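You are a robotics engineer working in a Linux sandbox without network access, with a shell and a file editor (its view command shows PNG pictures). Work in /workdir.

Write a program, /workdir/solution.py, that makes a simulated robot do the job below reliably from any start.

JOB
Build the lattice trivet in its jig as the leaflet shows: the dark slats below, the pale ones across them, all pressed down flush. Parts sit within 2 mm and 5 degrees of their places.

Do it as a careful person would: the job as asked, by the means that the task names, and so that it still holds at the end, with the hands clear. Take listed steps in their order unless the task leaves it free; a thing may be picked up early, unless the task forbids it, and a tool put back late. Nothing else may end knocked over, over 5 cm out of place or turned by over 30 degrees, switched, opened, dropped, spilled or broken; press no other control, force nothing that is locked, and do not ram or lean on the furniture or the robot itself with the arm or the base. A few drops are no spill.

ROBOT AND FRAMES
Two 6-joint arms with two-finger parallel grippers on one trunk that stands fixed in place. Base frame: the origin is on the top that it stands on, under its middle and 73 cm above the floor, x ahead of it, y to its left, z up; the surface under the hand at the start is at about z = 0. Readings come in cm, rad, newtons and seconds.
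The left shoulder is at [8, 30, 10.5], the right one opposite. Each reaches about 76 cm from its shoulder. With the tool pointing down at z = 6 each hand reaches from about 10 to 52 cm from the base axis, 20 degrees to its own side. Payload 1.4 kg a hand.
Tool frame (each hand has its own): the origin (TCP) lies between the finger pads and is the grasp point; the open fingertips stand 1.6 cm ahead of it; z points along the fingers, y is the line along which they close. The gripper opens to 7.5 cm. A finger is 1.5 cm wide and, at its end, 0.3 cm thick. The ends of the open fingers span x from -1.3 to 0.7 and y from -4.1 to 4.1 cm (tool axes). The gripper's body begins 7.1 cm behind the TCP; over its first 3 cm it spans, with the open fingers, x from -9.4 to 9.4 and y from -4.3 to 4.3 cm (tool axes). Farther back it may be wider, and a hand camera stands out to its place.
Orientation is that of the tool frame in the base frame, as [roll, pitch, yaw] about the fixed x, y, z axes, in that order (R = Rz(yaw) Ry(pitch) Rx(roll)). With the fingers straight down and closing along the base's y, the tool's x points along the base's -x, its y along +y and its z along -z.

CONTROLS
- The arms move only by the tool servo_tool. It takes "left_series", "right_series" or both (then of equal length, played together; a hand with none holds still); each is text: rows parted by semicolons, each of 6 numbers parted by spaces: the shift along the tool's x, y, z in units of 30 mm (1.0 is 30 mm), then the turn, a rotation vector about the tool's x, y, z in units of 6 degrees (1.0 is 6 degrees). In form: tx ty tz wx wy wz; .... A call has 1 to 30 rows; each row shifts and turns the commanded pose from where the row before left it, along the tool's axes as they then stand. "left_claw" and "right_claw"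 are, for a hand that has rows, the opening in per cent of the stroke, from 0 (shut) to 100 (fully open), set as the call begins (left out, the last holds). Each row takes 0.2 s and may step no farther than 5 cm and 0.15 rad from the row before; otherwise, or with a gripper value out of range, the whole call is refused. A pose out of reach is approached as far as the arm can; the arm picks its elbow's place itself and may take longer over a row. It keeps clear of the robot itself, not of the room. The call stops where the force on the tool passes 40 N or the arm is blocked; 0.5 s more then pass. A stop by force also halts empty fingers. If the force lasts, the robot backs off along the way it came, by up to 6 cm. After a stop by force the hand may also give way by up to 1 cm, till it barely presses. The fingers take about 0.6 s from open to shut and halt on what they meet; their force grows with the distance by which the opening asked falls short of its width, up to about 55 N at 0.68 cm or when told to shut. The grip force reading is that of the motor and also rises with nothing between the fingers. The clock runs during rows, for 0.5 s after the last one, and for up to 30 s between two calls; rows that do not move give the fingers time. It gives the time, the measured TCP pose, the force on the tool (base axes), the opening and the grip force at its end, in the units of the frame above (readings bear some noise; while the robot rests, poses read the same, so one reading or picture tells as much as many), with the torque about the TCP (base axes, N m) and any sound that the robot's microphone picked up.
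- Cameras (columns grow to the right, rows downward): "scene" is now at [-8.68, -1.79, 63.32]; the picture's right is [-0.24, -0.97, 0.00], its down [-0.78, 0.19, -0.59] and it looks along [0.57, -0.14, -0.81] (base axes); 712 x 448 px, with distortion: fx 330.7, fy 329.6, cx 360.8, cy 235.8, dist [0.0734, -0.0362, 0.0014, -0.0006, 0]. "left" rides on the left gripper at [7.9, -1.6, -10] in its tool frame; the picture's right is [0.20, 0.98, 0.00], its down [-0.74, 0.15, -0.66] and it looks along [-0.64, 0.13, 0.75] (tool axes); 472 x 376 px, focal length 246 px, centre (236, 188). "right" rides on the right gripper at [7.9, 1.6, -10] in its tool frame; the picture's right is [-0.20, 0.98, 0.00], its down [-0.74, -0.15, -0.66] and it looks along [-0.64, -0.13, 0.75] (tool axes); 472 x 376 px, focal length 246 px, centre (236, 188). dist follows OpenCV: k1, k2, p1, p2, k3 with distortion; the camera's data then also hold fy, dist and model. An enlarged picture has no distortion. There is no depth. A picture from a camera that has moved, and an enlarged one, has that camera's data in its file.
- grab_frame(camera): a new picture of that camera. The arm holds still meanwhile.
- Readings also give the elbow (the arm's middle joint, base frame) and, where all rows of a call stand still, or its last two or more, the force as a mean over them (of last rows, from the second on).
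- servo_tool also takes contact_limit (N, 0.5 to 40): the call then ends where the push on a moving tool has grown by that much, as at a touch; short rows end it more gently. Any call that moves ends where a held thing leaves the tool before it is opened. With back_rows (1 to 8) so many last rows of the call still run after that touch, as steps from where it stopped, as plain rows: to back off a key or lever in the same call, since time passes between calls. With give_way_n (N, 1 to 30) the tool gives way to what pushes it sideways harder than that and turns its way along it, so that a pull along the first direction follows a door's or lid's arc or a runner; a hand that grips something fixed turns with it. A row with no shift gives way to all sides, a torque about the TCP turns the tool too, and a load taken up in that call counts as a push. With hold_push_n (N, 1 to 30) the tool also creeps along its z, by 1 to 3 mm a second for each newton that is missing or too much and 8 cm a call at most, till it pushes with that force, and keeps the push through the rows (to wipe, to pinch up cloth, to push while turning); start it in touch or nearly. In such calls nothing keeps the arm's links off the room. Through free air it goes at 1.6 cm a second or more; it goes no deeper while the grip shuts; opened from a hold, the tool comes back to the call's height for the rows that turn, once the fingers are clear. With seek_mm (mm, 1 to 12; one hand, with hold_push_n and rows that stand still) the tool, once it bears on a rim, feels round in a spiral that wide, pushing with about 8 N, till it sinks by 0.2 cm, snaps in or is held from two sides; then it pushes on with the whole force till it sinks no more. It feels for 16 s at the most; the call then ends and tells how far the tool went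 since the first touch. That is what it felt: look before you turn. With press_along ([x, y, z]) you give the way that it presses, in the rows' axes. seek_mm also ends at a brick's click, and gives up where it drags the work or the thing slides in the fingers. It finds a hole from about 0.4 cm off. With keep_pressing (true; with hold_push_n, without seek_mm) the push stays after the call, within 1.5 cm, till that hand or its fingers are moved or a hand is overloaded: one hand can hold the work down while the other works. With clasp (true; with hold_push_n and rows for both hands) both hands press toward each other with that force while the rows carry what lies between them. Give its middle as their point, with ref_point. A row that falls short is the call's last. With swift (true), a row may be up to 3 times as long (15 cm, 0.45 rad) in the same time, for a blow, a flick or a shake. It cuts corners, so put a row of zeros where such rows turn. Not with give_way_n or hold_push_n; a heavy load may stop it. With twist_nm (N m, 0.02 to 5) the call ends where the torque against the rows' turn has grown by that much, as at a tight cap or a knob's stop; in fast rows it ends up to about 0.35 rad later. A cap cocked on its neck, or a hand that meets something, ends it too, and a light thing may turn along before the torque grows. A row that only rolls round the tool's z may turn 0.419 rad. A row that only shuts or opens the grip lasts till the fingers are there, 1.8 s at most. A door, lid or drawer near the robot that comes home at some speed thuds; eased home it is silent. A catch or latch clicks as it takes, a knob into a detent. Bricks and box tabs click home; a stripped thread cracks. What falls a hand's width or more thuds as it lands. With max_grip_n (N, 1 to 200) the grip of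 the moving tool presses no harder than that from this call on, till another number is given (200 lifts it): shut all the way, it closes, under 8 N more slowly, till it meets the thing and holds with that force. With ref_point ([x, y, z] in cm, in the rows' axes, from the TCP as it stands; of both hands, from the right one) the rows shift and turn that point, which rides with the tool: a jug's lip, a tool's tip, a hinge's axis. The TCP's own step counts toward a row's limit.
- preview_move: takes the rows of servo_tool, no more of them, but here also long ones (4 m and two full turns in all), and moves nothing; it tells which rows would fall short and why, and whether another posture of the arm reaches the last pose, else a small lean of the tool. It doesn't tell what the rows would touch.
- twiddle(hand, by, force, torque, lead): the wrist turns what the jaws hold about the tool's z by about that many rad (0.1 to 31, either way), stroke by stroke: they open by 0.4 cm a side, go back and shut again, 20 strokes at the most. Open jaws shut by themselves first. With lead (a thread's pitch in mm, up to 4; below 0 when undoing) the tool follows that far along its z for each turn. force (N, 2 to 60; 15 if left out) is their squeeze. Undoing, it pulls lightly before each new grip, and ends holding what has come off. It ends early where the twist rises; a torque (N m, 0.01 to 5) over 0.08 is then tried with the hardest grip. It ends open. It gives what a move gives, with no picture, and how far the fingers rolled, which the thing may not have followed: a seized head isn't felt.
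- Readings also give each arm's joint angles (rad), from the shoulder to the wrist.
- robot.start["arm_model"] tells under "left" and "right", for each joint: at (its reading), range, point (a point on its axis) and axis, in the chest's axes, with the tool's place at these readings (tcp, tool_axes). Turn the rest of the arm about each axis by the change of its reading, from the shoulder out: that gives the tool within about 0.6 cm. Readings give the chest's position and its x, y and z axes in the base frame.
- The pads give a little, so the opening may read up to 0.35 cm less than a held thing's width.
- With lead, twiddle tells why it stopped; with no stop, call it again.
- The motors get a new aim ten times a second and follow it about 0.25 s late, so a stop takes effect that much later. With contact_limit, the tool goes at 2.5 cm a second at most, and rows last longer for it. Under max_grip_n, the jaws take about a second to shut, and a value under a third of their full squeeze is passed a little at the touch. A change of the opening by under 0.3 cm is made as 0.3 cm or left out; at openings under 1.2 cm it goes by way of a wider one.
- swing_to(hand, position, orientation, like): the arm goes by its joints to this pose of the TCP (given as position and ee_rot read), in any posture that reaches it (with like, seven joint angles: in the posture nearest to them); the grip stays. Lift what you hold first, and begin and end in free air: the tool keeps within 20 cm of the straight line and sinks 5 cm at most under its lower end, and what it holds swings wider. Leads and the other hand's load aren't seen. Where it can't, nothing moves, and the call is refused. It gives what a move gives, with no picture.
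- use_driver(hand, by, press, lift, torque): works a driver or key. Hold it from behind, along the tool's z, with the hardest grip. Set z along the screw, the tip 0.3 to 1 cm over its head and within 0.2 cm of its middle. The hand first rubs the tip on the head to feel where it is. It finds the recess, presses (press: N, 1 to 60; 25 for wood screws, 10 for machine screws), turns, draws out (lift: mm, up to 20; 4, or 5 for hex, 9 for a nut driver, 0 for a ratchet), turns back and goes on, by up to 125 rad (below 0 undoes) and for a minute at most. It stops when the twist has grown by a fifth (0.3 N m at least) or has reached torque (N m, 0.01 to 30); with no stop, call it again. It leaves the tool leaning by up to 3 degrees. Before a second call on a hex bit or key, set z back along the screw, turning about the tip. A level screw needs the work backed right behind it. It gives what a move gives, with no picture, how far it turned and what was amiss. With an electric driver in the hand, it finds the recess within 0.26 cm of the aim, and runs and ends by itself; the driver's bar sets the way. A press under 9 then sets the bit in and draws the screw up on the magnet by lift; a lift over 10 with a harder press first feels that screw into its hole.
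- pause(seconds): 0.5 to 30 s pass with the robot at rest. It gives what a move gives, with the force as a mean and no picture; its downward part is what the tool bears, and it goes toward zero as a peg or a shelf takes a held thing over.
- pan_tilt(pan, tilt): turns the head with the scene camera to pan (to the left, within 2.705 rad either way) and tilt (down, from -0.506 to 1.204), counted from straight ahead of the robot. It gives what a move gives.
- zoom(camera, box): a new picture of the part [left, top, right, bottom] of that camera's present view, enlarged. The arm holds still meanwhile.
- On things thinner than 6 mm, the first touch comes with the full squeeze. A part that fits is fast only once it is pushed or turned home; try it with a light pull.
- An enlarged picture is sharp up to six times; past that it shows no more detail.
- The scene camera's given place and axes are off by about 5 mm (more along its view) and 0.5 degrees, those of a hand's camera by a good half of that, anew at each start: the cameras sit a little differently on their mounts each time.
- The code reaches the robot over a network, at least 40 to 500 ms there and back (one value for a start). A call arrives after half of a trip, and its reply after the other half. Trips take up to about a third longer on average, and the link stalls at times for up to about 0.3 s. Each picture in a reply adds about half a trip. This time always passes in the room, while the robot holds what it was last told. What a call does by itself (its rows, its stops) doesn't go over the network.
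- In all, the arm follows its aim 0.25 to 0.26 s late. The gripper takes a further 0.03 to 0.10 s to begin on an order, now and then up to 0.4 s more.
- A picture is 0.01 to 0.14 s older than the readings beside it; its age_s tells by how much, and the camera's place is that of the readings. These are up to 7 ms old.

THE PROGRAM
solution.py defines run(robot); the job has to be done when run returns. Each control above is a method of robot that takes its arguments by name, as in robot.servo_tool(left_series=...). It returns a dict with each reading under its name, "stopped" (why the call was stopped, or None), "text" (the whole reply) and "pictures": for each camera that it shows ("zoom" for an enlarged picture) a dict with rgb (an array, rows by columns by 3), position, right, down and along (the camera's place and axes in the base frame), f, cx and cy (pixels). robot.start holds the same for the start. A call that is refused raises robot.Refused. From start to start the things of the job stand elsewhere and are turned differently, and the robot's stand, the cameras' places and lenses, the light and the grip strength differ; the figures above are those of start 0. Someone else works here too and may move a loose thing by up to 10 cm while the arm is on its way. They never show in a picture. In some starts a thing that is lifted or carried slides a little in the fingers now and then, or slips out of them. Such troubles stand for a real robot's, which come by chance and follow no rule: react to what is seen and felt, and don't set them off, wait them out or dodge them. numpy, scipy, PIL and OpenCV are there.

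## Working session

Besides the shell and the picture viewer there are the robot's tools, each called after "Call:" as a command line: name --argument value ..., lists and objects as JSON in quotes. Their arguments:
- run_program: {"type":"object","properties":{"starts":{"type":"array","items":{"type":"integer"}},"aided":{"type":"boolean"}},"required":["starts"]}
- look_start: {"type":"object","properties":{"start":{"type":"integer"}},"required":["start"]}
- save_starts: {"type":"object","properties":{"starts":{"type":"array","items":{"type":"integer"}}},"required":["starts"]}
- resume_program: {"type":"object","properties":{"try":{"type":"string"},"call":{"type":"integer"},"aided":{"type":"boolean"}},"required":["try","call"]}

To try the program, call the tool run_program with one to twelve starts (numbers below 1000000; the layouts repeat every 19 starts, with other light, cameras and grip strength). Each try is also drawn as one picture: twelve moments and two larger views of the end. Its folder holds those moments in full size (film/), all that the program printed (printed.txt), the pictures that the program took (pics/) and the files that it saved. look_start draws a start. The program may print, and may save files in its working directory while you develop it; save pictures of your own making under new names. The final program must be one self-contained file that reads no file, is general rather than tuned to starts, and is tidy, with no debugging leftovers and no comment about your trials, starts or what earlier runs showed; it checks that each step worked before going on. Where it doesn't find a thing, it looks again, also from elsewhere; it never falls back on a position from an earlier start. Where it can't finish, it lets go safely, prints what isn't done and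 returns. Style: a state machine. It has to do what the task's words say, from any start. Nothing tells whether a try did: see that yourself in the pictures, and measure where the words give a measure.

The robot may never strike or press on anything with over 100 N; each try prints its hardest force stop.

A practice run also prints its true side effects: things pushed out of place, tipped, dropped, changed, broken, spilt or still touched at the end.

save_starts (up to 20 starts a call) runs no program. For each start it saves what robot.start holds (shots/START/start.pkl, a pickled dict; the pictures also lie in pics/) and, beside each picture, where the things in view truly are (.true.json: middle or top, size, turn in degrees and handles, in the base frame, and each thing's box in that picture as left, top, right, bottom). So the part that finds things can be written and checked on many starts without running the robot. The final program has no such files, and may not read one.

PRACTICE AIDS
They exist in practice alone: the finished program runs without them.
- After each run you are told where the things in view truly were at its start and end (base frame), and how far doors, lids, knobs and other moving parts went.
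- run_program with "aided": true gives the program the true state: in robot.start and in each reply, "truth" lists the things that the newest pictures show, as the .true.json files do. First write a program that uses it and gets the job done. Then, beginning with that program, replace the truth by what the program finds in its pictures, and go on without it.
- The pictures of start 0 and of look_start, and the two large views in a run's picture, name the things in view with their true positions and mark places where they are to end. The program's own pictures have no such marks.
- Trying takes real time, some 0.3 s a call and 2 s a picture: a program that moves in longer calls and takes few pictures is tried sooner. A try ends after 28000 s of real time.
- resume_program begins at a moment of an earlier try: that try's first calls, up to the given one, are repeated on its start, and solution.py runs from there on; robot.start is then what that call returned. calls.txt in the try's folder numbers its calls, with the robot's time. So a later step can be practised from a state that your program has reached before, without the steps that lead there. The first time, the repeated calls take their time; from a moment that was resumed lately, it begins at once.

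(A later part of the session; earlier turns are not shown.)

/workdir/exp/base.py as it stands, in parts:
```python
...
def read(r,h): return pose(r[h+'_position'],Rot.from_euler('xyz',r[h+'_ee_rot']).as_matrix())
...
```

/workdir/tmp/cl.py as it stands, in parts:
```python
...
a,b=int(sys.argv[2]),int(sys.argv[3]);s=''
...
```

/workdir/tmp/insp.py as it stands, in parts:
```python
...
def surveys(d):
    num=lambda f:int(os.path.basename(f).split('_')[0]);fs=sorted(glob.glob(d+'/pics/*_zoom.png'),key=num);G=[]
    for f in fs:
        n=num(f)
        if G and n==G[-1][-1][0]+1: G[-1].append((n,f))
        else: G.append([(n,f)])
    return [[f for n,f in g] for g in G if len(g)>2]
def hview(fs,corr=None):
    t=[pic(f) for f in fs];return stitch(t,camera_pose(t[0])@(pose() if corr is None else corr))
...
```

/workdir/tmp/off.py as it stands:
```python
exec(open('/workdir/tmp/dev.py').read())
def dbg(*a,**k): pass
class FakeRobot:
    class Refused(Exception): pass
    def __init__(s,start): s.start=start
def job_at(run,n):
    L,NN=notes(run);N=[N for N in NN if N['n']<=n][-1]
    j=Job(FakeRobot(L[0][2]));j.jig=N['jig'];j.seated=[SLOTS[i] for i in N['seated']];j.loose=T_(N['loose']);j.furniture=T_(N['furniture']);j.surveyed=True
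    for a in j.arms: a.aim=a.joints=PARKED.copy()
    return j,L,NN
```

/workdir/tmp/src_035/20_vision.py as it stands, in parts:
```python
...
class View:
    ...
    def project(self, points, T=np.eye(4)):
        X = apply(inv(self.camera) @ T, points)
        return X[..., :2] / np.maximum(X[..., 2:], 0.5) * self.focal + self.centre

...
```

```bash
cd /workdir; ls runs/035_start231; cat tmp/meas27.py | head -40; cat tmp/jigs.py tmp/around.py tmp/cl.py
```

```text
calls.txt
film
film.png
pics
printed.txt
solution.py
import numpy as np
D={122:[(40,2,-90),(38,2,90),(42,2,-90),(46,2,-90),(34,2,90),(39.9,6,-180),(40,2,-180),(39.9,-2,0),(40,-6,0),(39.9,10,-180)],
123:[(34.2,5.6,-80),(36.1,6,100),(32.2,5.3,-80),(40.1,6.7,-80),(28.3,4.5,-80),(33.5,9.6,10),(34.9,1.7,10),(34.2,5.6,10),(35.5,-2.3,10),(32.8,13.5,-170)],
124:[(32.3,1.9,-113),(34.1,1.1,-113),(30.4,2.6,-113),(26.8,4.2,-113),(37.8,-.4,67),(33.8,5.6,-23),(32.3,1.9,-23),(30.7,-1.8,-23),(29.2,-5.5,-23),(35.4,9.3,157)],
125:[(41.9,-3.7,100),(39.9,-4.1,-80),(43.8,-3.4,-80),(36,-4.8,-80),(47.8,-2.6,-80),(42.6,-7.7,11),(41.9,-3.7,11),(41.1,.2,11),(40.4,4.1,-170),(43.3,-11.6,10)],
126:[(38.1,-.8,180),(38.1,1.2,0),(38.1,-2.8,0),(38.1,5.2,0),(38.1,-6.8,180),(42.1,-.8,90),(34.1,-.8,90),(38.1,-.8,90),(30.1,-.8,90),(46.1,-.8,90)],
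127:[(35.3,7.2,-84),(37.2,7.5,96),(33.3,7,96),(29.3,6.5,-84),(41.2,7.9,-84),(34.8,11.2,7),(35.7,3.2,7),(35.3,7.2,7),(34.4,15.2,7),(36.1,-.7,7)],
128:[(40,-3,-90),(38,-3,-90),(42,-3,-90),(46,-3,-90),(34,-3,90),(40,1,180),(39.9,-3,0),(39.9,-7,180),(40,4.9,0),(40,-11.1,0)],
129:[(37.6,10.8,-5),(37.4,8.8,175),(37.7,12.8,-5),(38.1,16.8,175),(37,4.8,-5),(37.5,10.8,85),(41.5,10.4,85),(33.6,11.2,85),(29.6,11.5,85),(45.5,10.1,-95)],
130:[(31.6,-5.8,-15),(32.1,-3.9,165),(31,-7.7,-15),(30,-11.6,-15),(33.1,0,165),(35.4,-6.8,75),(31.5,-5.8,-105),(27.7,-4.8,75),(23.8,-3.8,75),(39.3,-7.9,-105)],
131:[(40,12,-90),(42,12,90),(38,12,-90),(34,12,90),(46,12,90),(40,16,-180),(40,12,0),(40,8,0),(40,20,-180),(40,4,-180)],
132:[(31.1,12.2,-116),(32.9,11.3,-116),(29.3,13.1,-116),(25.7,14.8,64),(36.4,9.5,64),(31.1,12.2,-26),(29.3,8.6,154),(32.8,15.8,-26),(34.6,19.3,-26),(27.5,5,-26)],
133:[(42.2,-8.3,83),(44.2,-8.5,83),(40.2,-8,83),(36.2,-7.6,-97),(48.1,-9.1,83),(42.7,-4.3,-7),(42.2,-8.3,-7),(41.7,-12.3,-7),(41.2,-16.2,-7),(43.2,-.3,173)]}
exec(open('/workdir/tmp/meas.py').read().split('(39.9,-11.1,0)]}\n')[1])
exec(open('/workdir/tmp/insp.py').read().split("if __name__")[0])
d=glob.glob('/workdir/runs/'+sys.argv[1])[0];c=np.array(eval(sys.argv[2]));ims=[]
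for fs in surveys(d)[slice(*eval(sys.argv[3])) if len(sys.argv)>3 else slice(2,None)]:
    v=hview(fs);q=v.project(c+np.array([(15,17,0),(15,-17,0),(-15,-17,0),(-15,17,0)])).astype(np.float32)
    M=cv2.getPerspectiveTransform(q,np.float32([(0,0),(630,0),(630,555),(0,555)]))
    im=cv2.warpPerspective(np.clip(v.rgb,0,255).astype(np.uint8)[...,::-1],M,(630,555),flags=cv2.INTER_CUBIC)
    cv2.putText(im,os.path.basename(fs[0])[:3],(4,24),0,.8,(0,255,255),2);ims.append(im)
ims+=[ims[0]*0]*(-len(ims)%3)
cv2.imwrite('/workdir/tmp/a.png',np.vstack([np.hstack(ims[i:i+3]) for i in range(0,len(ims),3)]))
import sys,glob,cv2,numpy as np,os
rows=[]
for run,call,offs in [a.split(':') for a in sys.argv[1:]]:
    d='/workdir/runs/'+run;L=[l.split() for l in open(d+'/calls.txt')]
    F=[f for f in sorted(glob.glob(d+'/pics/*.png'),key=lambda f:int(os.path.basename(f).split('_')[0])) if not os.path.basename(f).startswith('000')]
    C=[int(l[0]) for l in L if l[3] in('grab_frame','zoom')];assert len(C)==len(F),(len(C),len(F))
    k=max(i for i,c in enumerate(C) if c<=int(call));ims=[]
    for o in eval(offs):
        im=cv2.resize(cv2.imread(F[k+o]),(472,376),interpolation=cv2.INTER_AREA)
        cv2.putText(im,run[-3:]+' call %d '%C[k+o]+os.path.basename(F[k+o])[4:-4],(4,20),0,.7,(0,255,255),2);ims.append(im)
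    rows.append(np.hstack(ims))
cv2.imwrite('/workdir/tmp/b.png',np.vstack(rows))
import sys
L=[l.split() for l in open('/workdir/runs/%s/calls.txt'%sys.argv[1])]
m={'servo_tool':'.','grab_frame':'G','zoom':'z','pause':' PAUSE ','pan_tilt':' P','swing_to':' SWING '}
a,b=int(sys.argv[2]),int(sys.argv[3]);s=''
for l in L:
    if a<=int(l[0])<=b:
        c=m[l[3]]
        s+=c+(l[0] if c in('G',) or 'PAUSE' in c else '')
print(s)
```

View /workdir/runs/035_start231/film.png

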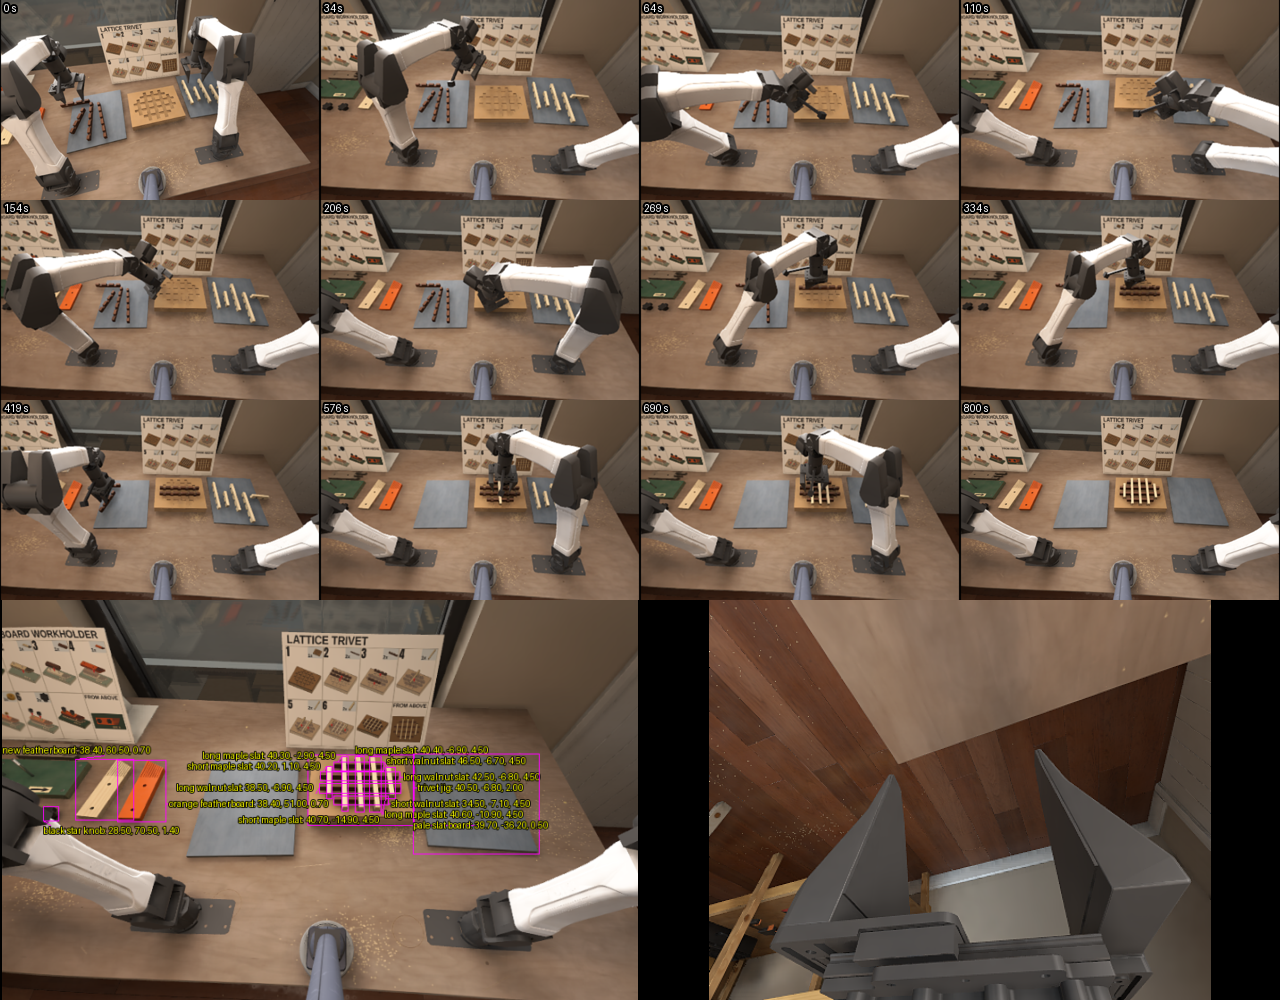

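View /workdir/runs/035_start243/film.png

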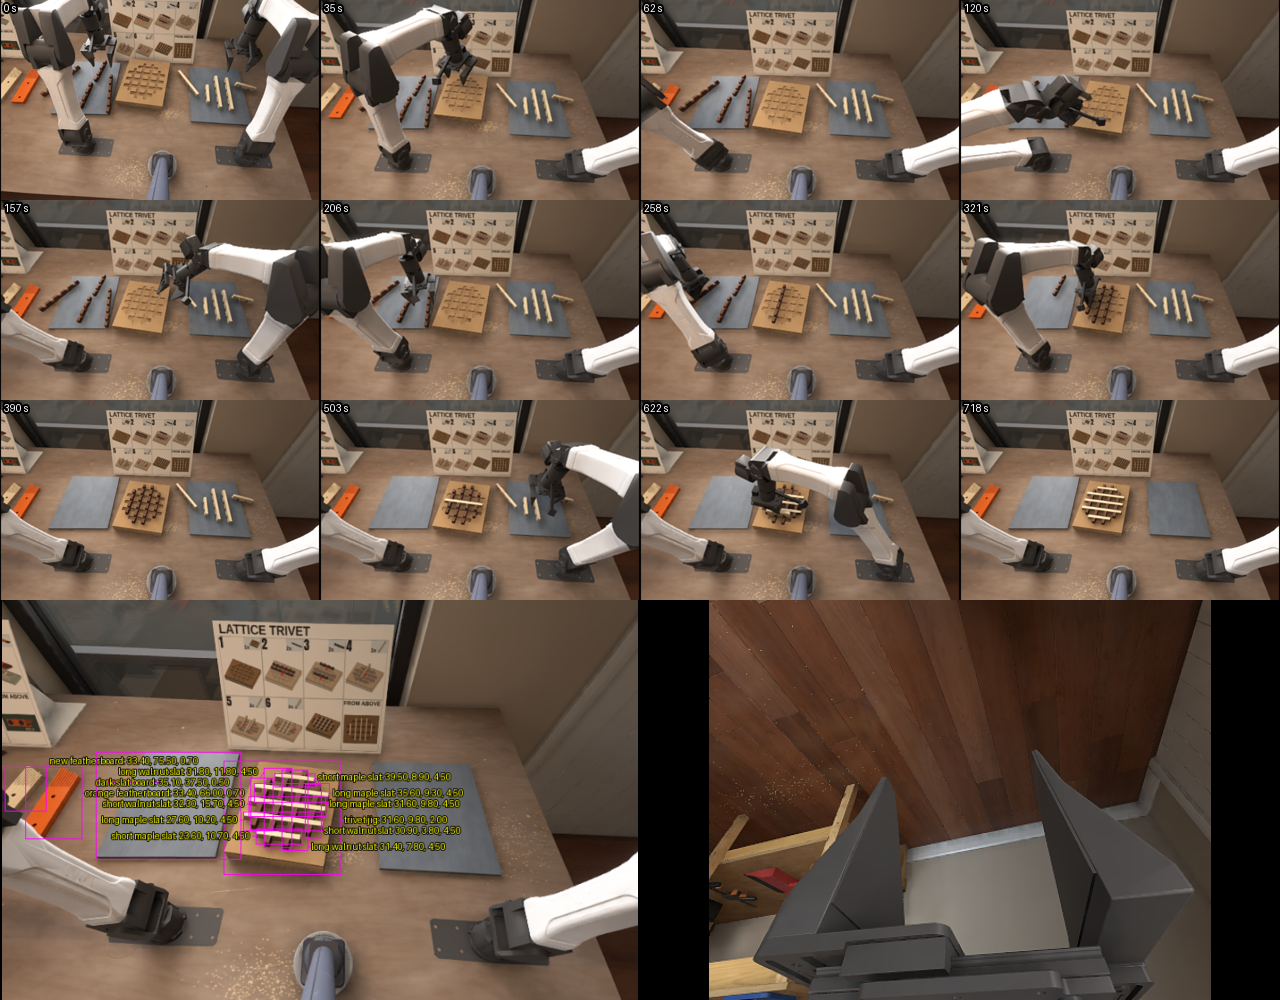

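```bash
cd /workdir; cat > tmp/meas35.py <<'E'
import numpy as np
D={224:[(37.6,10.8,-5),(37.4,8.8,175),(37.7,12.8,-5),(38.1,16.8,175),(37,4.8,-5),(37.5,10.8,85),(33.6,11.2,85),(41.5,10.5,85),(29.6,11.5,85),(45.5,10.2,-95)],
225:[(31.6,-5.8,-15),(32.1,-3.9,165),(31.1,-7.7,-15),(30,-11.6,-15),(33.1,0,165),(35.4,-6.9,75),(31.6,-5.8,-105),(27.7,-4.8,75),(23.9,-3.8,75),(39.3,-7.9,-105)],
226:[(40,12,-90),(42,12,90),(38,12,-90),(34,12,90),(46,12,90),(40,16.1,0),(40,12.1,0),(40,8.1,0),(39.9,20,180),(40,4,180)],
227:[(31.1,12.2,-116),(32.9,11.3,64),(29.3,13.1,-116),(25.8,14.9,64),(36.5,9.5,64),(31.1,12.2,-26),(29.3,8.6,154),(32.9,15.8,-26),(34.6,19.3,-26),(27.6,5,-26)],
228:[(42.2,-8.3,83),(44.2,-8.6,83),(40.2,-8.1,83),(36.3,-7.6,-97),(48.2,-9.1,83),(42.7,-4.4,-7),(42.2,-8.3,-7),(41.7,-12.3,-7),(41.2,-16.3,-7),(43.2,-.4,173)],
229:[(35,2,-90),(33,2,90),(37,2,90),(29,2,-90),(41,2,90),(35,6,-180),(34.9,-2,0),(34.9,2,0),(35,-6,0),(34.9,10,0)],
230:[(35.5,11.3,-76),(37.4,11.8,-76),(33.5,10.9,-76),(29.6,9.9,104),(41.3,12.8,104),(34.5,15.2,14),(36.4,7.5,14),(35.5,11.3,14),(37.4,3.6,14),(33.5,19.1,14)],
231:[(40.5,-6.8,92),(38.5,-6.9,-88),(42.5,-6.8,92),(46.5,-6.7,92),(34.5,-7.1,-88),(40.3,-2.9,2),(40.6,-10.9,2),(40.4,-6.9,2),(40.7,-14.9,1),(40.2,1.1,2)],
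232:[(38,4.1,-90),(36,4.1,-90),(40,4,-90),(32,4.1,-90),(44,4,-90),(38,8.1,0),(37.9,.1,0),(38,4.1,0),(38,12.1,0),(37.9,-4,180)],
233:[(40,-3,-90),(38,-3.1,90),(42,-3.1,90),(46,-3,90),(34,-3,90),(39.9,.9,0),(39.9,-3.1,0),(39.9,-7.1,0),(39.9,-11.1,180),(40,5,180)],
242:[(40,-3,-90),(38,-3.1,-90),(42,-3.1,-90),(46,-3,-90),(34,-3,90),(39.9,.9,-180),(39.9,-3.1,0),(39.9,-7.1,-180),(39.9,4.9,0),(39.9,-11.1,0)],
243:[(31.6,9.8,-7),(31.4,7.8,174),(31.8,11.8,-6),(32.3,15.7,173),(30.9,3.8,-7),(35.6,9.3,-96),(27.6,10.2,84),(31.6,9.8,84),(23.6,10.7,84),(39.5,8.9,-97)]}
if __name__=='__main__': exec(open('/workdir/tmp/meas.py').read().split('(39.9,-11.1,0)]}\n')[1])
E
python tmp/meas35.py; cat > tmp/ends35.py <<'E'
exec(open('/workdir/tmp/insp.py').read().split("if __name__")[0])
from meas35 import D
ims=[]
for s,v0 in D.items():
    v=hview(surveys('/workdir/runs/035_start%d'%s)[-1]);c=np.array([*v0[0][:2],4.5]);q=v.project(c+np.array([(14,15,0),(14,-15,0),(-14,-15,0),(-14,15,0)])).astype(np.float32)
    im=cv2.warpPerspective(np.clip(v.rgb,0,255).astype(np.uint8)[...,::-1],cv2.getPerspectiveTransform(q,np.float32([(0,0),(450,0),(450,420),(0,420)])),(450,420),flags=cv2.INTER_CUBIC)
    cv2.putText(im,str(s),(4,24),0,.8,(0,255,255),2);ims.append(im)
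cv2.imwrite('/workdir/tmp/a.png',np.vstack([np.hstack(ims[i:i+4]) for i in(0,4,8)]))
E
python tmp/ends35.py
```

```text
224 slots 9 max off 1.2 mm max turn 0
225 slots 9 max off 0.9 mm max turn 0
226 slots 9 max off 1.0 mm max turn 0
227 slots 9 max off 1.2 mm max turn 0
228 slots 9 max off 0.8 mm max turn 0
229 slots 9 max off 1.0 mm max turn 0
230 slots 9 max off 1.1 mm max turn 0
231 slots 9 max off 1.4 mm max turn 1
232 slots 9 max off 1.4 mm max turn 0
233 slots 9 max off 1.4 mm max turn 0
242 slots 9 max off 1.4 mm max turn 0
243 slots 9 max off 1.0 mm max turn 1
```

View /workdir/tmp/a.png

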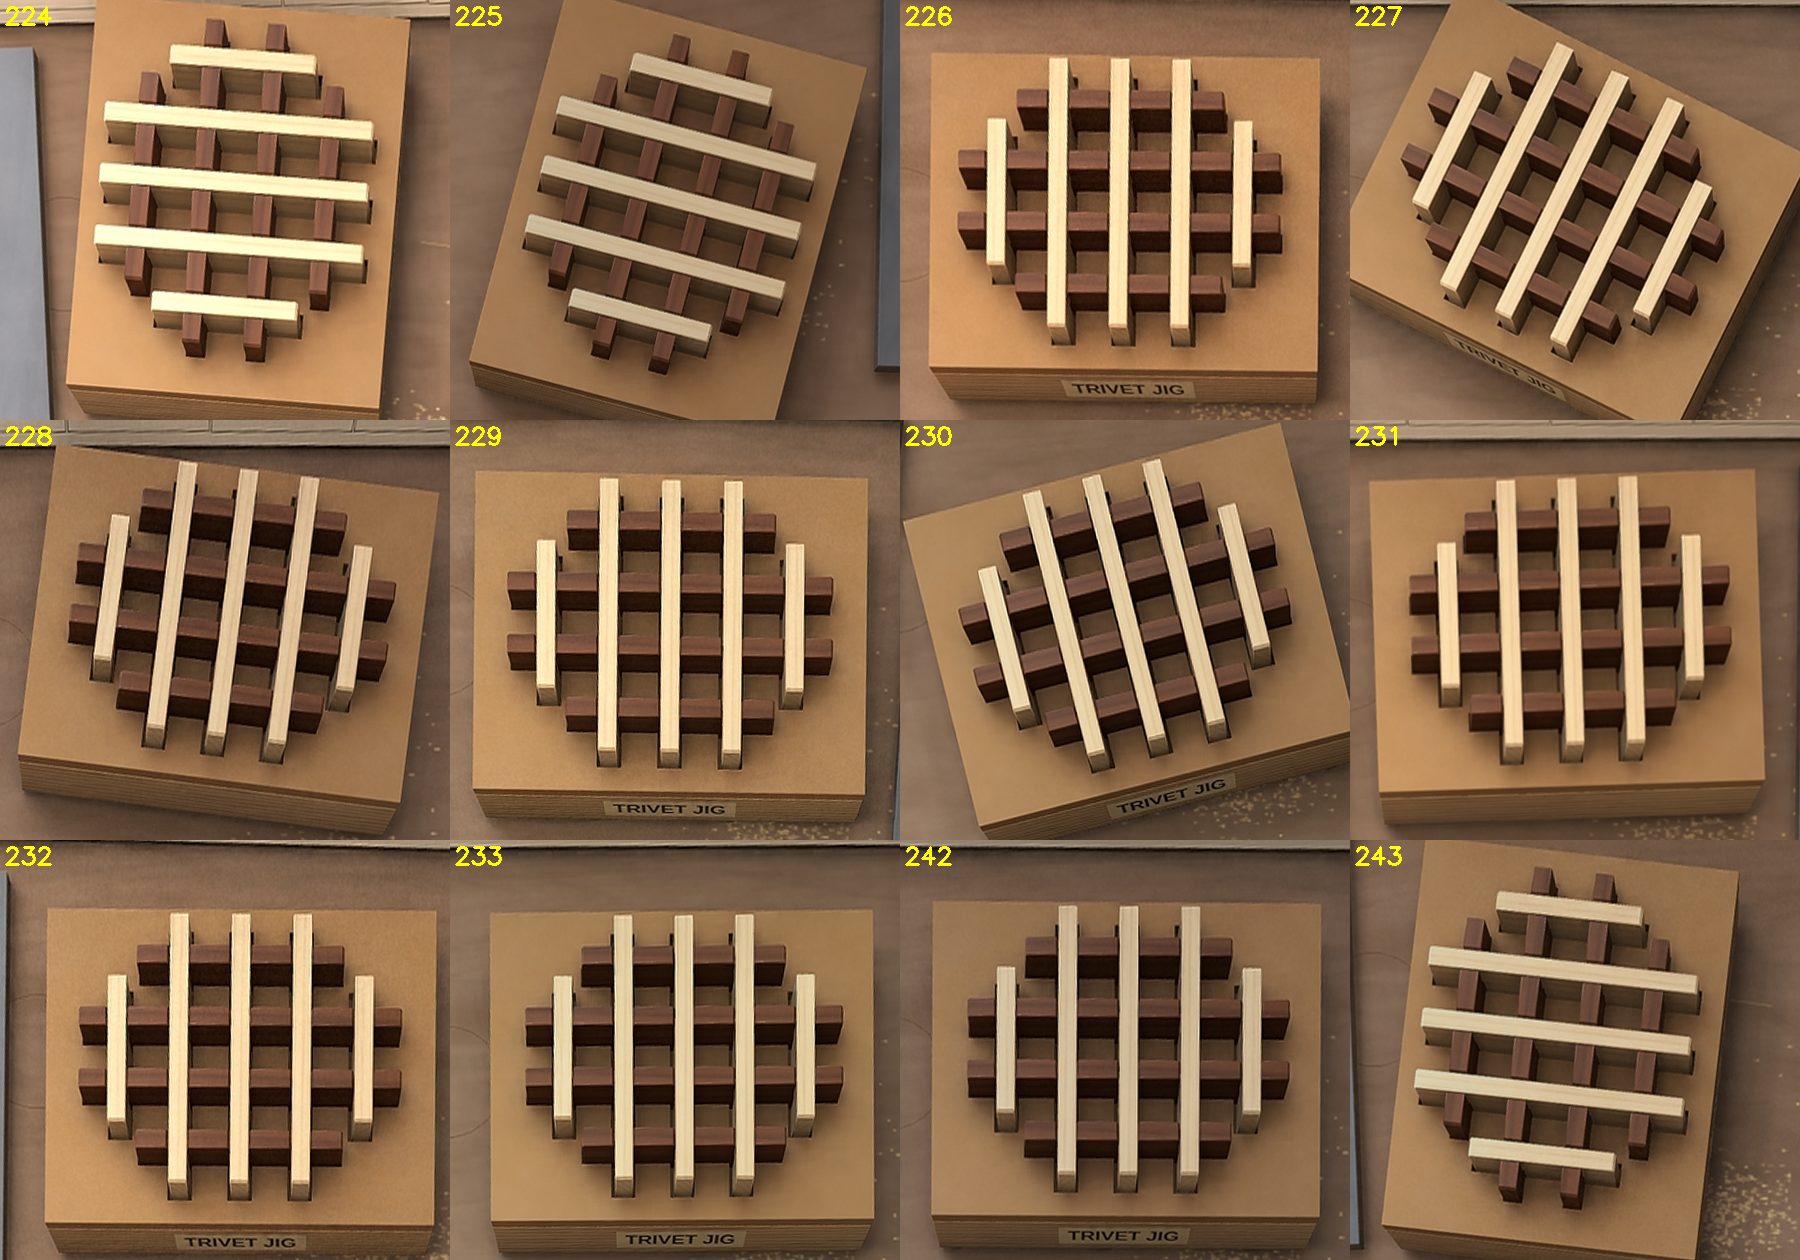

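```bash
cd /workdir; for s in 224 227 228 230 231 242 243; do echo "== $s"; python tmp/cl.py 035_start$s 0 999; done; cat > tmp/surv35.py <<'E'
exec(open('/workdir/tmp/insp.py').read().split("if __name__")[0])
rows=[]
for s,idx in eval(sys.argv[1]):
    S=surveys('/workdir/runs/035_start%d'%s);ims=[]
    for k in idx:
        v=hview(S[k]);q=v.project(np.array([(58,64,2),(58,-56,2),(14,-56,2),(14,64,2)])).astype(np.float32)
        im=cv2.warpPerspective(np.clip(v.rgb,0,255).astype(np.uint8)[...,::-1],cv2.getPerspectiveTransform(q,np.float32([(0,0),(660,0),(660,242),(0,242)])),(660,242),flags=cv2.INTER_AREA)
        cv2.putText(im,'%d survey %d pic %s'%(s,k,os.path.basename(S[k][0])[:3]),(4,234),0,.6,(0,255,255),2);ims.append(im)
    rows.append(np.hstack(ims))
cv2.imwrite('/workdir/tmp/a.png',np.vstack(rows))
E
python tmp/surv35.py "[(224,(1,2,3)),(224,(3,4,5)),(227,(1,2,3)),(227,(3,4,5)),(242,(1,2,3)),(230,(2,3,4))]"
```

```text
== 224
.. PG4zzzzzz..G13.G15.G17..G20.G22....G27.G29..G32.G34.G36.. PG40zzzzzz.G48..G51...G55.G57.G59z....G65....G70.G72.G74...G78.G80..G83z.....G90....G95.G97.G99...G103.G105.G107z...G112....G117.G119..G122...G126.G128.G130z....G136....G141.. PG145zzzzzz..G154.G156...G160..G163.G165z.....G172....G177.. PG181zzzzzz.G189 PAUSE 190... PG195zzzzzz.G203.G205...G209.G211.G213z.......G222....G227.G229.G231....G236.G238..G241z.............G256....G261.G263...G267....G272.G274..G277z..........G289....G294..G297.G299...G303..G306.......G314.G316...G320.G322.G324z......G332....G337.. PG341zzzzzz
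== 227
.. PG4zzzzzz..G13.G15.G17..G20.G22....G27.G29..G32.G34.G36.. PG40zzzzzz.G48..G51...G55.G57.G59z.....G66....G71.G73.G75 PAUSE 76... PG81zzzzzz.G89..G92....G97. SWING  PAUSE 100... PG105zzzzzz.G113.G115...G119.G121.G123z........G133....G138.G140.G142...G146.G148.G150z....G156....G161.G163..G166...G170.G172..G175z.......G184....G189... PG194zzzzzz..G203..G206....G211..G214..... PG221zzzzzz..G230.G232...G236.G238.G240z.........G251....G256.. PG260zzzzzz..G269..G272...G276.G278..G281z.........G292....G297.G299.G301...G305..G308.......G316..G319...G323.G325..G328z.....G335....G340..G343...G347....G352.G354.G356z.......G365....G370.G372..G375...G379.G381.......G389..G392...G396.G398..G401z.......G410....G415. PG418zzzzzz
== 228
.. PG4zzzzzz..G13.G15.G17..G20.G22....G27.G29.G31..G34.G36.. PG40zzzzzz..G49..G52...G56.G58..G61z..........G73....G78.G80..G83...G87..G90.G92z........G102....G107....G112.G114....G119.G121.G123z...........G136...G140z....G146....G151...G155..G158....G163.G165..G168z.......G177....G182.G184.G186...G190.G192.......G200.G202...G206.G208..G211z.....G218....G223.. PG227zzzzzz.G235.G237...G241.G243..G246z........G256....G261.. PG265zzzzzz.G273..G276...G280.G282.G284z..........G296....G301.G303..G306...G310...G314.G316.........G326.G328..G331z........G341....G346z........G356....G361...G365...G369....G374.G376.G378z......G386....G391.G393..G396....G401.G403....G408..G411...G415.G417.G419z............G433...G437z......G445....G450.. PG454zzzzzz
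== 230
.. PG4zzzzzz..G13.G15.G17..G20.G22....G27.G29..G32.G34.G36.. PG40zzzzzz.G48.G50...G54.G56.G58z.......G67....G72.G74..G77...G81.G83..G86z......G94....G99.G101.G103...G107.G109..G112z......G120....G125.G127.G129.... PG135zzzzzz.G143.G145...G149.G151.G153........G162.G164.......G172..G175...G179..G182..G185z.....G192....G197.. PG201zzzzzz.G209....G214....G219.G221..G224z......G232....G237.. PG241zzzzzz.G249..G252....G257.G259.G261z.....G268....G273....G278...G282....G287.G289.G291....G296.G298...G302.G304.G306z.........G317....G322..G325.G327...G331.G333.G335z.........G346....G351.G353...G357....G362.G364.......G372..G375....G380.G382.G384z.....G391....G396. PG399zzzzzz
== 231
.. PG4zzzzzz..G13.G15..G18.G20.G22....G27.G29.G31.G33.G35.. PG39zzzzzz..G48.G50.G52..G55.G57....G62.G64.G66..G69.G71.. PG75zzzzzz.G83.G85...G89.G91.G93z........G103....G108.G110.G112...G116.G118..G121z......G129....G134....G139.G141...G145.G147..G150z..........G162....G167...G171.G173...G177.G179..G182z.....G189....G194..G197.G199....G204..G207.G209z...G214....G219.. PG223zzzzzz.G231..G234...G238.G240.G242z.....G249....G254.. PG258zzzzzz.G266..G269...G273.G275.G277z........G287....G292.G294.G296...G300.G302.G304z.........G315....G320.G322..G325...G329.G331.G333z.......G342....G347.G349..G352....G357.G359..G362z........G372....G377.. PG381zzzzzz
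== 242
.. PG4zzzzzz..G13.G15.G17..G20.G22....G27.G29.G31..G34.G36.. PG40zzzzzz.G48.G50...G54.G56.G58z........G68....G73....G78..G81....G86.G88.G90z.....G97....G102...G106....G111....G116.G118..G121z.......G130....G135.G137..G140...G144.G146..G149z...........G162....G167.G169 PAUSE 170... PG175zzzzzz.G183.G185...G189.G191..G194z...G199....G204.. PG208zzzzzz.G216..G219....G224.G226.G228z................G246z.........G257....G262.. PG266zzzzzz.G274.G276...G280.G282.G284z........G294....G299.G301.G303...G307.G309..G312z.....G319....G324.G326..G329...G333.G335..G338z............G352....G357.G359..G362...G366.G368..G371z..........G383....G388.. PG392zzzzzz
== 243
.. PG4zzzzzz.G12.G14.G16 PAUSE 17.... PG23zzzzzz..G32.G34.G36..G39.G41....G46.G48..G51.G53.G55.. PG59zzzzzz.G67..G70...G74.G76.G78z.....G85....G90.G92..G95...G99.G101.G103z...G108....G113.G115...G119...G123.G125..G128z...G133....G138.G140..G143...G147.G149..G152z......G160....G165.. PG169zzzzzz.G177..G180...G184.G186..G189z.......G198....G203.. PG207zzzzzz.G215..G218...G222.G224.G226z...........G239....G244.G246..G249...G253.G255.G257z........G267....G272.G274.G276...G280.G282.G284z....G290....G295..G298.G300...G304..G307.G309z......G317....G322.. PG326zzzzzz
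```

View /workdir/tmp/a.png

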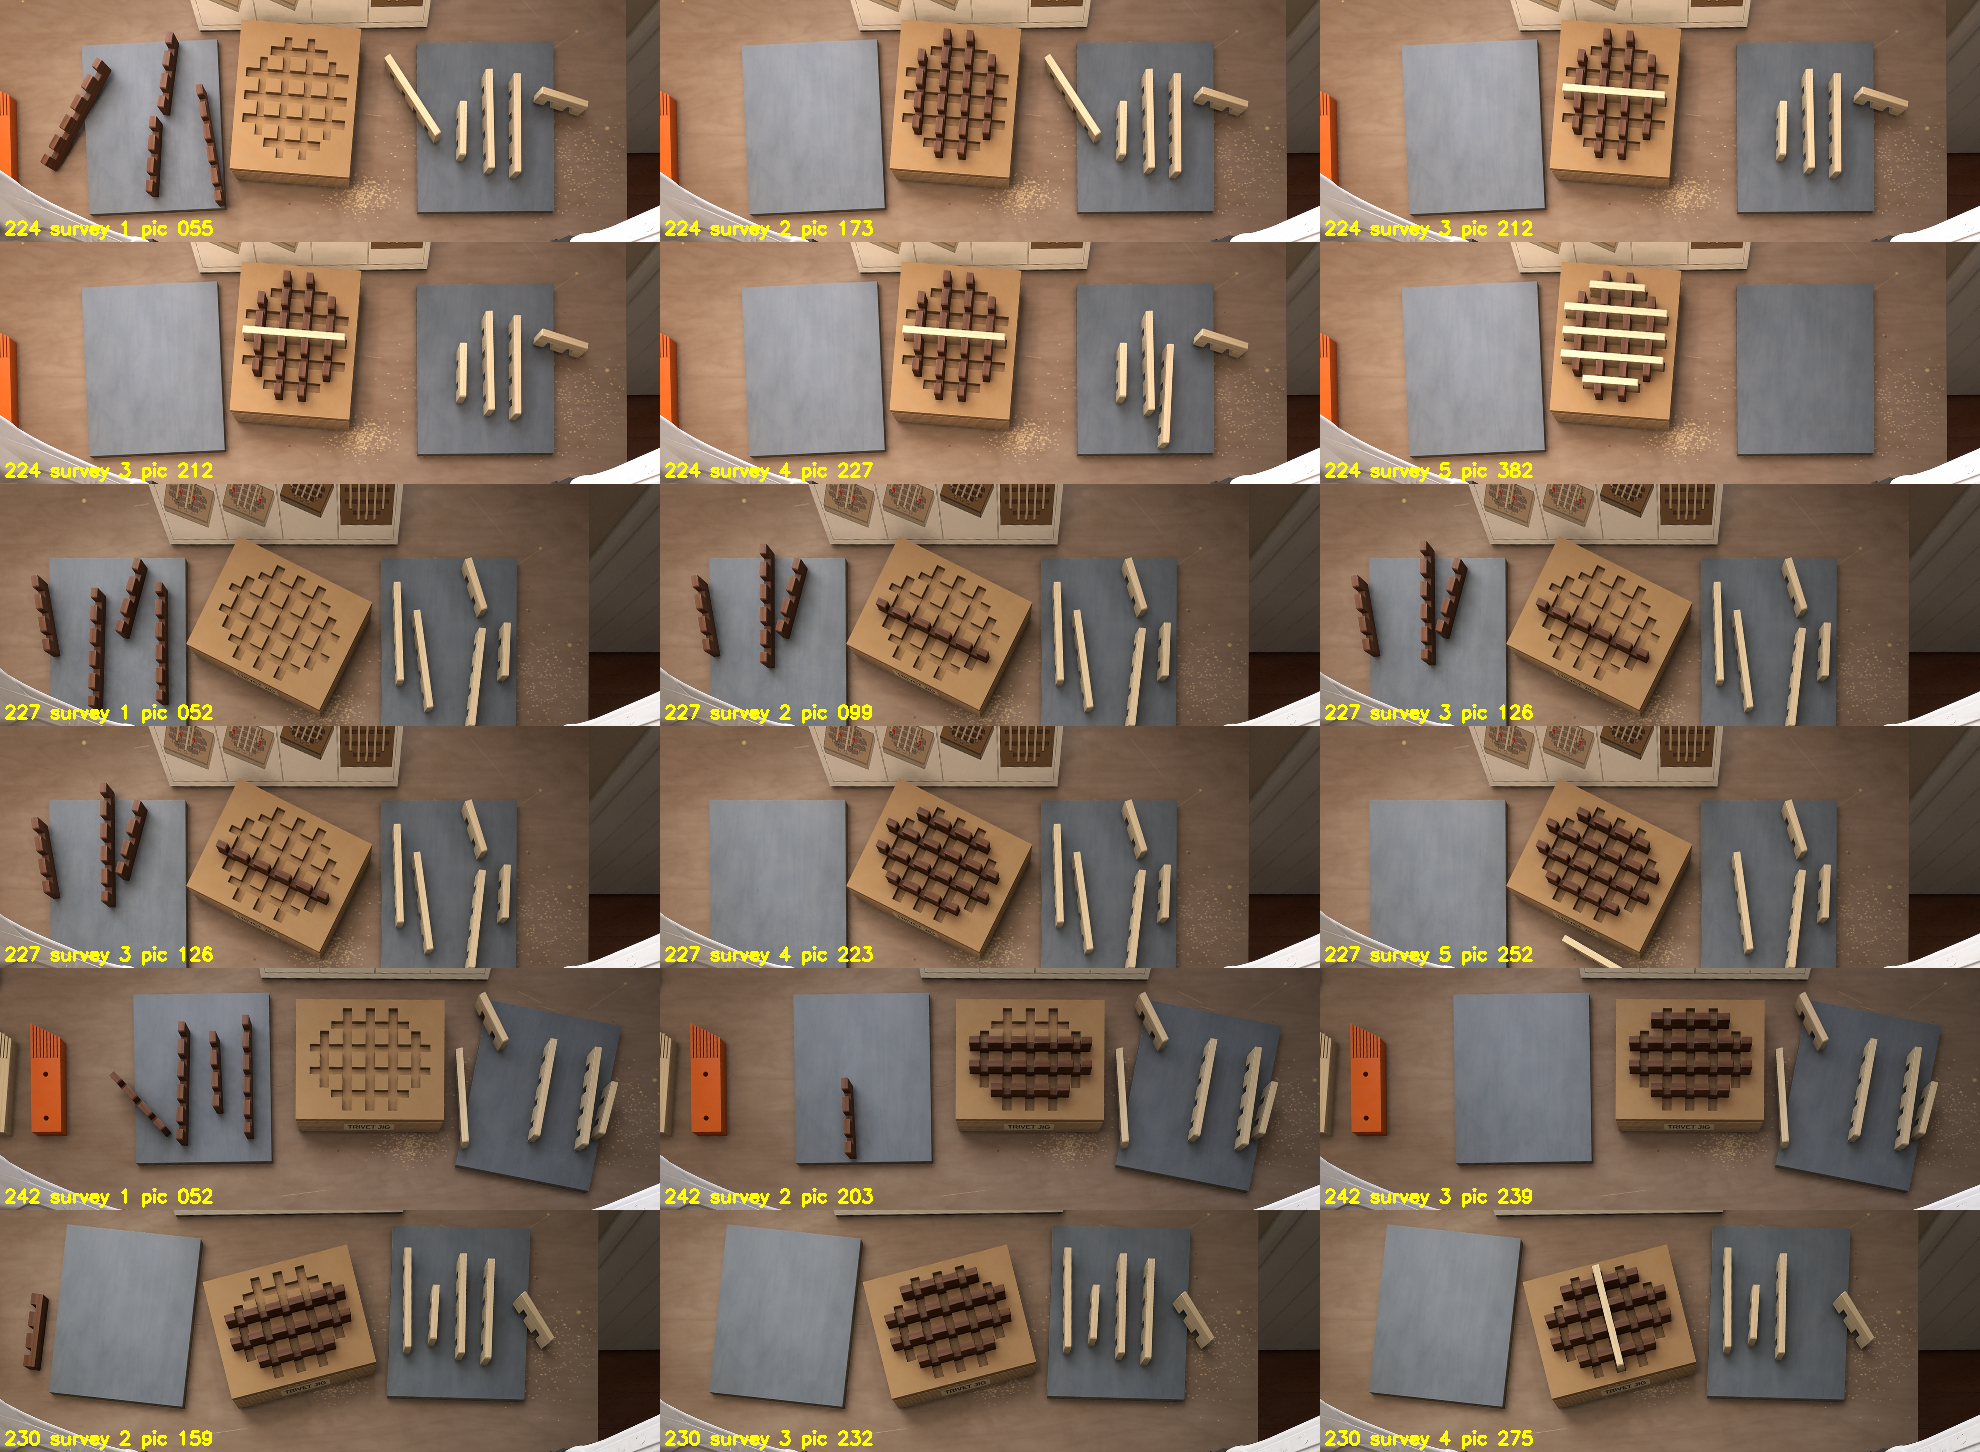

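```bash
cd /workdir; python tmp/around.py 035_start228:78:-3,-1,0,1 035_start231:134:-3,-1,0,1 035_start231:167:-3,-1,0,1 035_start242:73:-3,-1,0,1; cat tmp/s.sh; grep -c "long dark slat does not sit flush" runs/0[23]*/printed.txt | grep -v ":0" | tr '\n' ' '
```

```text
#!/bin/bash
# s.sh run from to : compact seat log
awk -v a=${2:-0} -v b=${3:-99999} '$1>=a && $1<=b' /workdir/runs/$1/debug.txt | grep -E "${4:-ERR|settled|plunged|pressed|verify |plan |TROUBLE|REPLY}" | grep -v "> " | sed -E 's/ lead \[[^]]*\]//; s/ +/ /g; s/\[ /[/g' | cut -c1-150
runs/020_start41/printed.txt:1 runs/022_start57/printed.txt:1 runs/024_start109/printed.txt:1 runs/025_start115/printed.txt:1 runs/028_start135/printed.txt:1 runs/030_start170/printed.txt:1 runs/031_start204/printed.txt:1 runs/034_start212/printed.txt:1 runs/034_start213/printed.txt:1 runs/034_start223/printed.txt:1 runs/035_start228/printed.txt:1 runs/035_start231/printed.txt:1 runs/035_start242/printed.txt:1 
```

View /workdir/tmp/b.png

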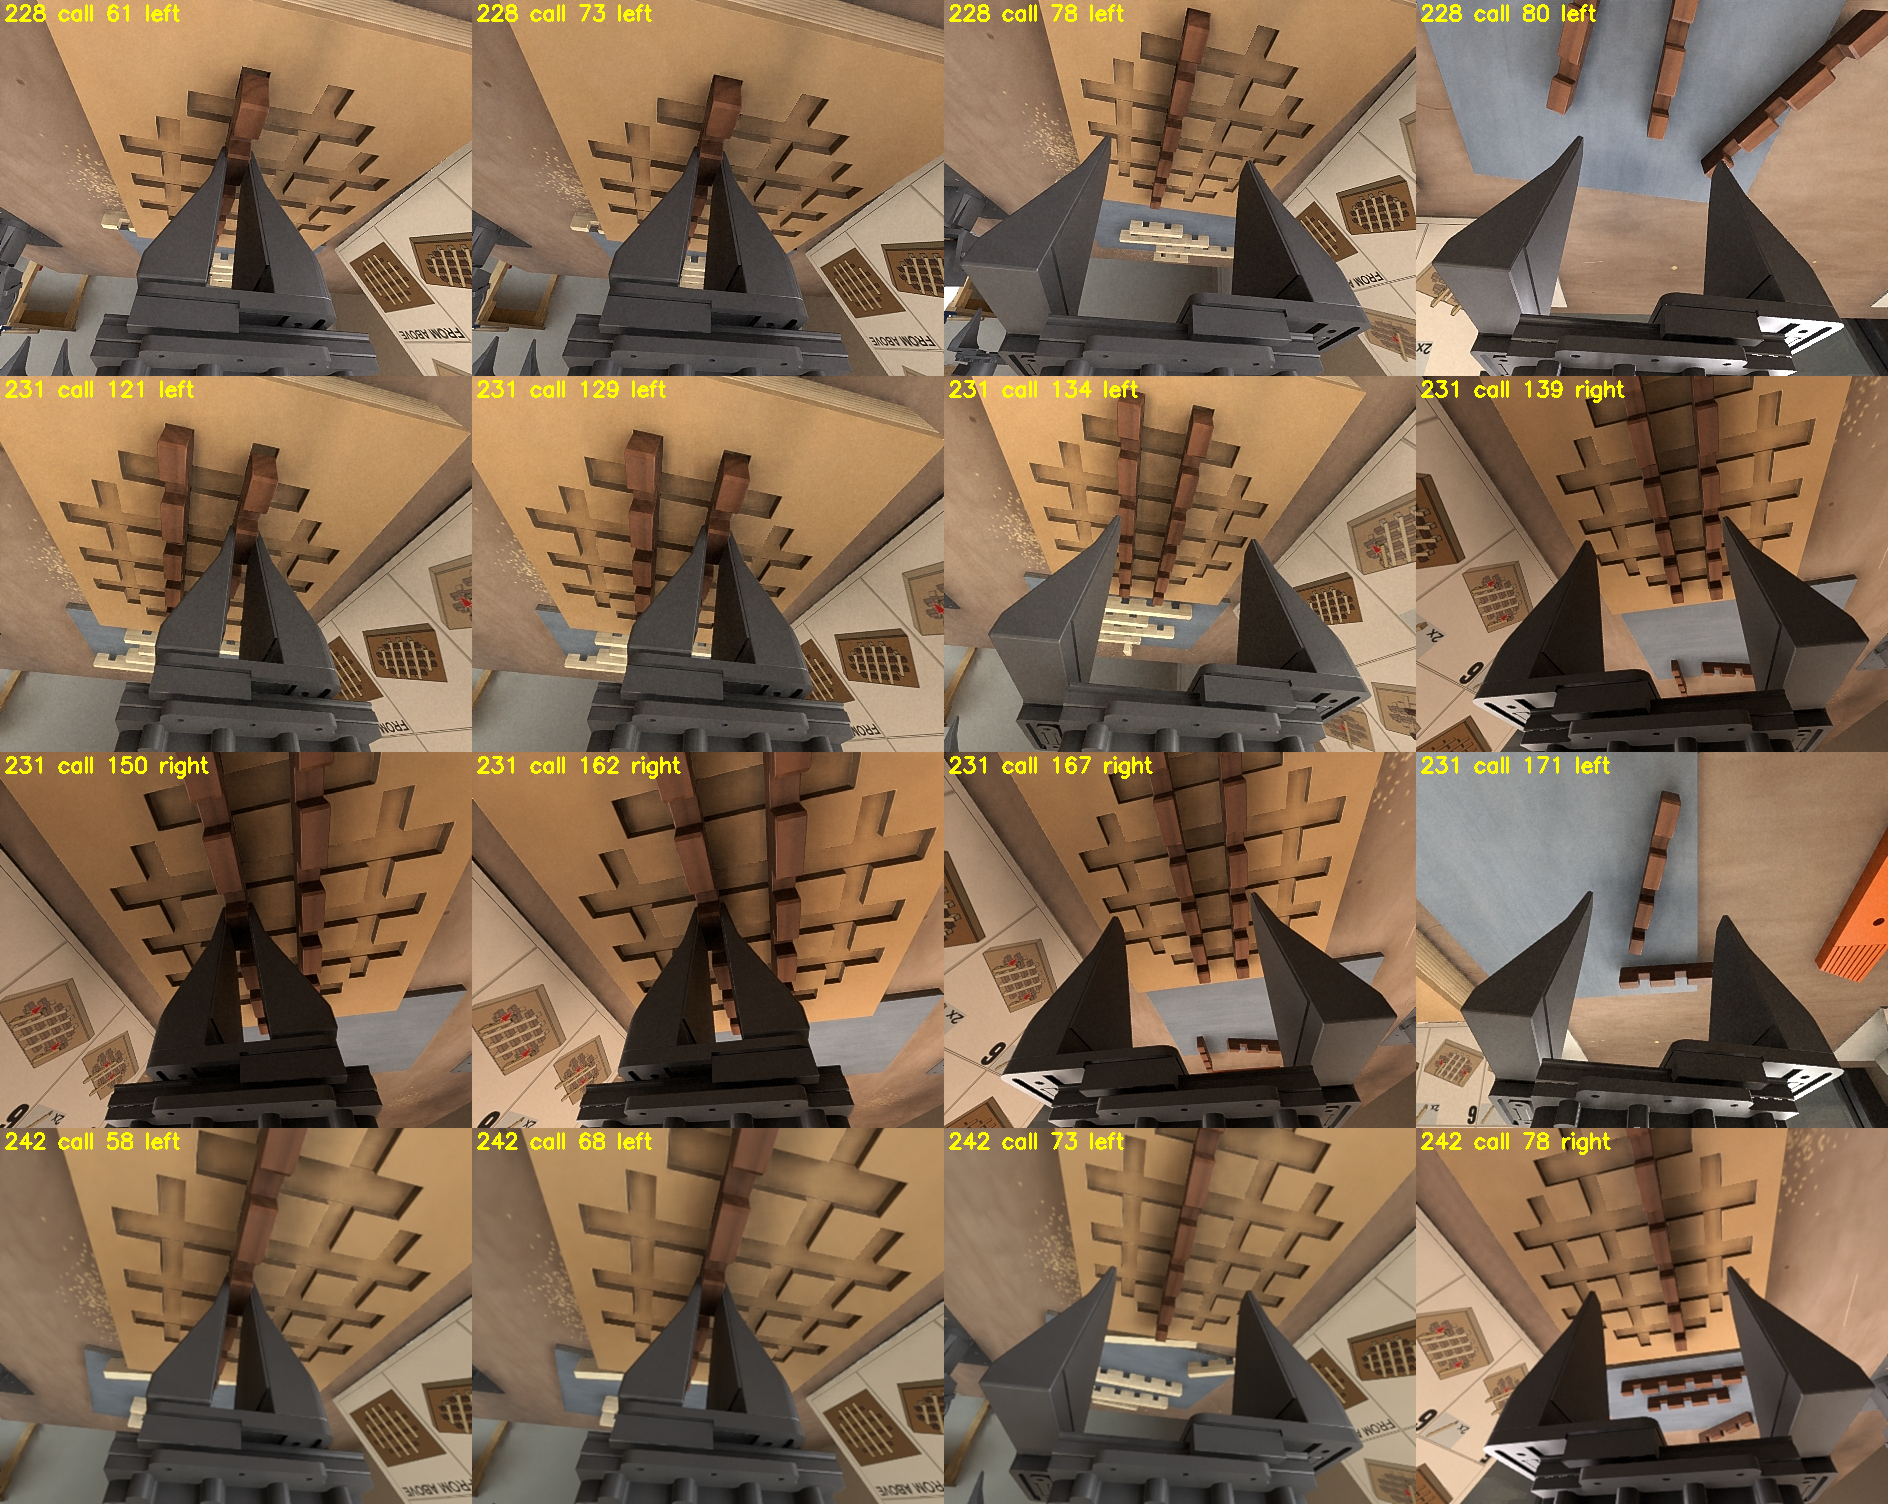

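```bash
cd /workdir; for r in 022_start57 024_start109 025_start115 028_start135 030_start170; do n=$(grep "TROUBLE the long dark slat does not sit flush" runs/$r/debug.txt | head -1 | cut -d' ' -f1); echo "== $r $n"; [ -n "$n" ] && tmp/s.sh $r $((n-32)) $n | tail -8; done
```

```text
== 022_start57 100
91 settled [0.09 0. 0.96 0.09 -0.02 1.04]
92 plunged [0.25 0.06 0.16 0.25 0.05 0.26] [2.7 -0.9 1.9]
93 pressed [0.11 0.04 -0.06 0.11 0.05 -0.07] [-1.2 0.3 2.2]
94 pressed [-0.04 -0.01 -0.41 -0.04 0.07 -0.52] [1.6 -2. 8.1]
95 ERR [0.42 0.02 -0.24 0.42 -0. -0.2 ] F [1.6 -2. 8.1]
100 verify 0 q 0.52 [-0.46 -0.04 0.13 -0.46 0.04 0.15]
100 TROUBLE the long dark slat does not sit flush
100 plan right long dark slat att 0 cost 1.6 grip [-2.49 0. 1.53] [0.05 0. -1. ] 2.7
== 024_start109 
== 025_start115 
== 028_start135 
== 030_start170 97
88 settled [0.15 0.02 0.88 0.15 0.06 0.85]
89 plunged [0.07 0.02 0.25 0.07 0.05 0.28] [0.3 -0.7 2.4]
90 pressed [0.25 -0.08 0.06 0.25 -0.05 0.27] [-0.3 -0.5 3.9]
91 pressed [0.31 -0.15 -0.11 0.3 -0.07 0.25] [-0.5 -0.2 8.3]
92 ERR [0.19 -0.04 0.12 0.19 0. 0.3 ] F [-0.5 -0.2 8.3]
97 verify 1 q 0.55 [-0. 0.03 0.73 -0.01 0.04 0.46]
97 TROUBLE the long dark slat does not sit flush
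97 plan left long dark slat att 0 cost 1.5 grip [1.51 0. 1.53] [0.05 0. -1. ] 2.7grep: runs/024_start109/debug.txt: No such file or directory
grep: runs/025_start115/debug.txt: No such file or directory
grep: runs/028_start135/debug.txt: No such file or directory
```

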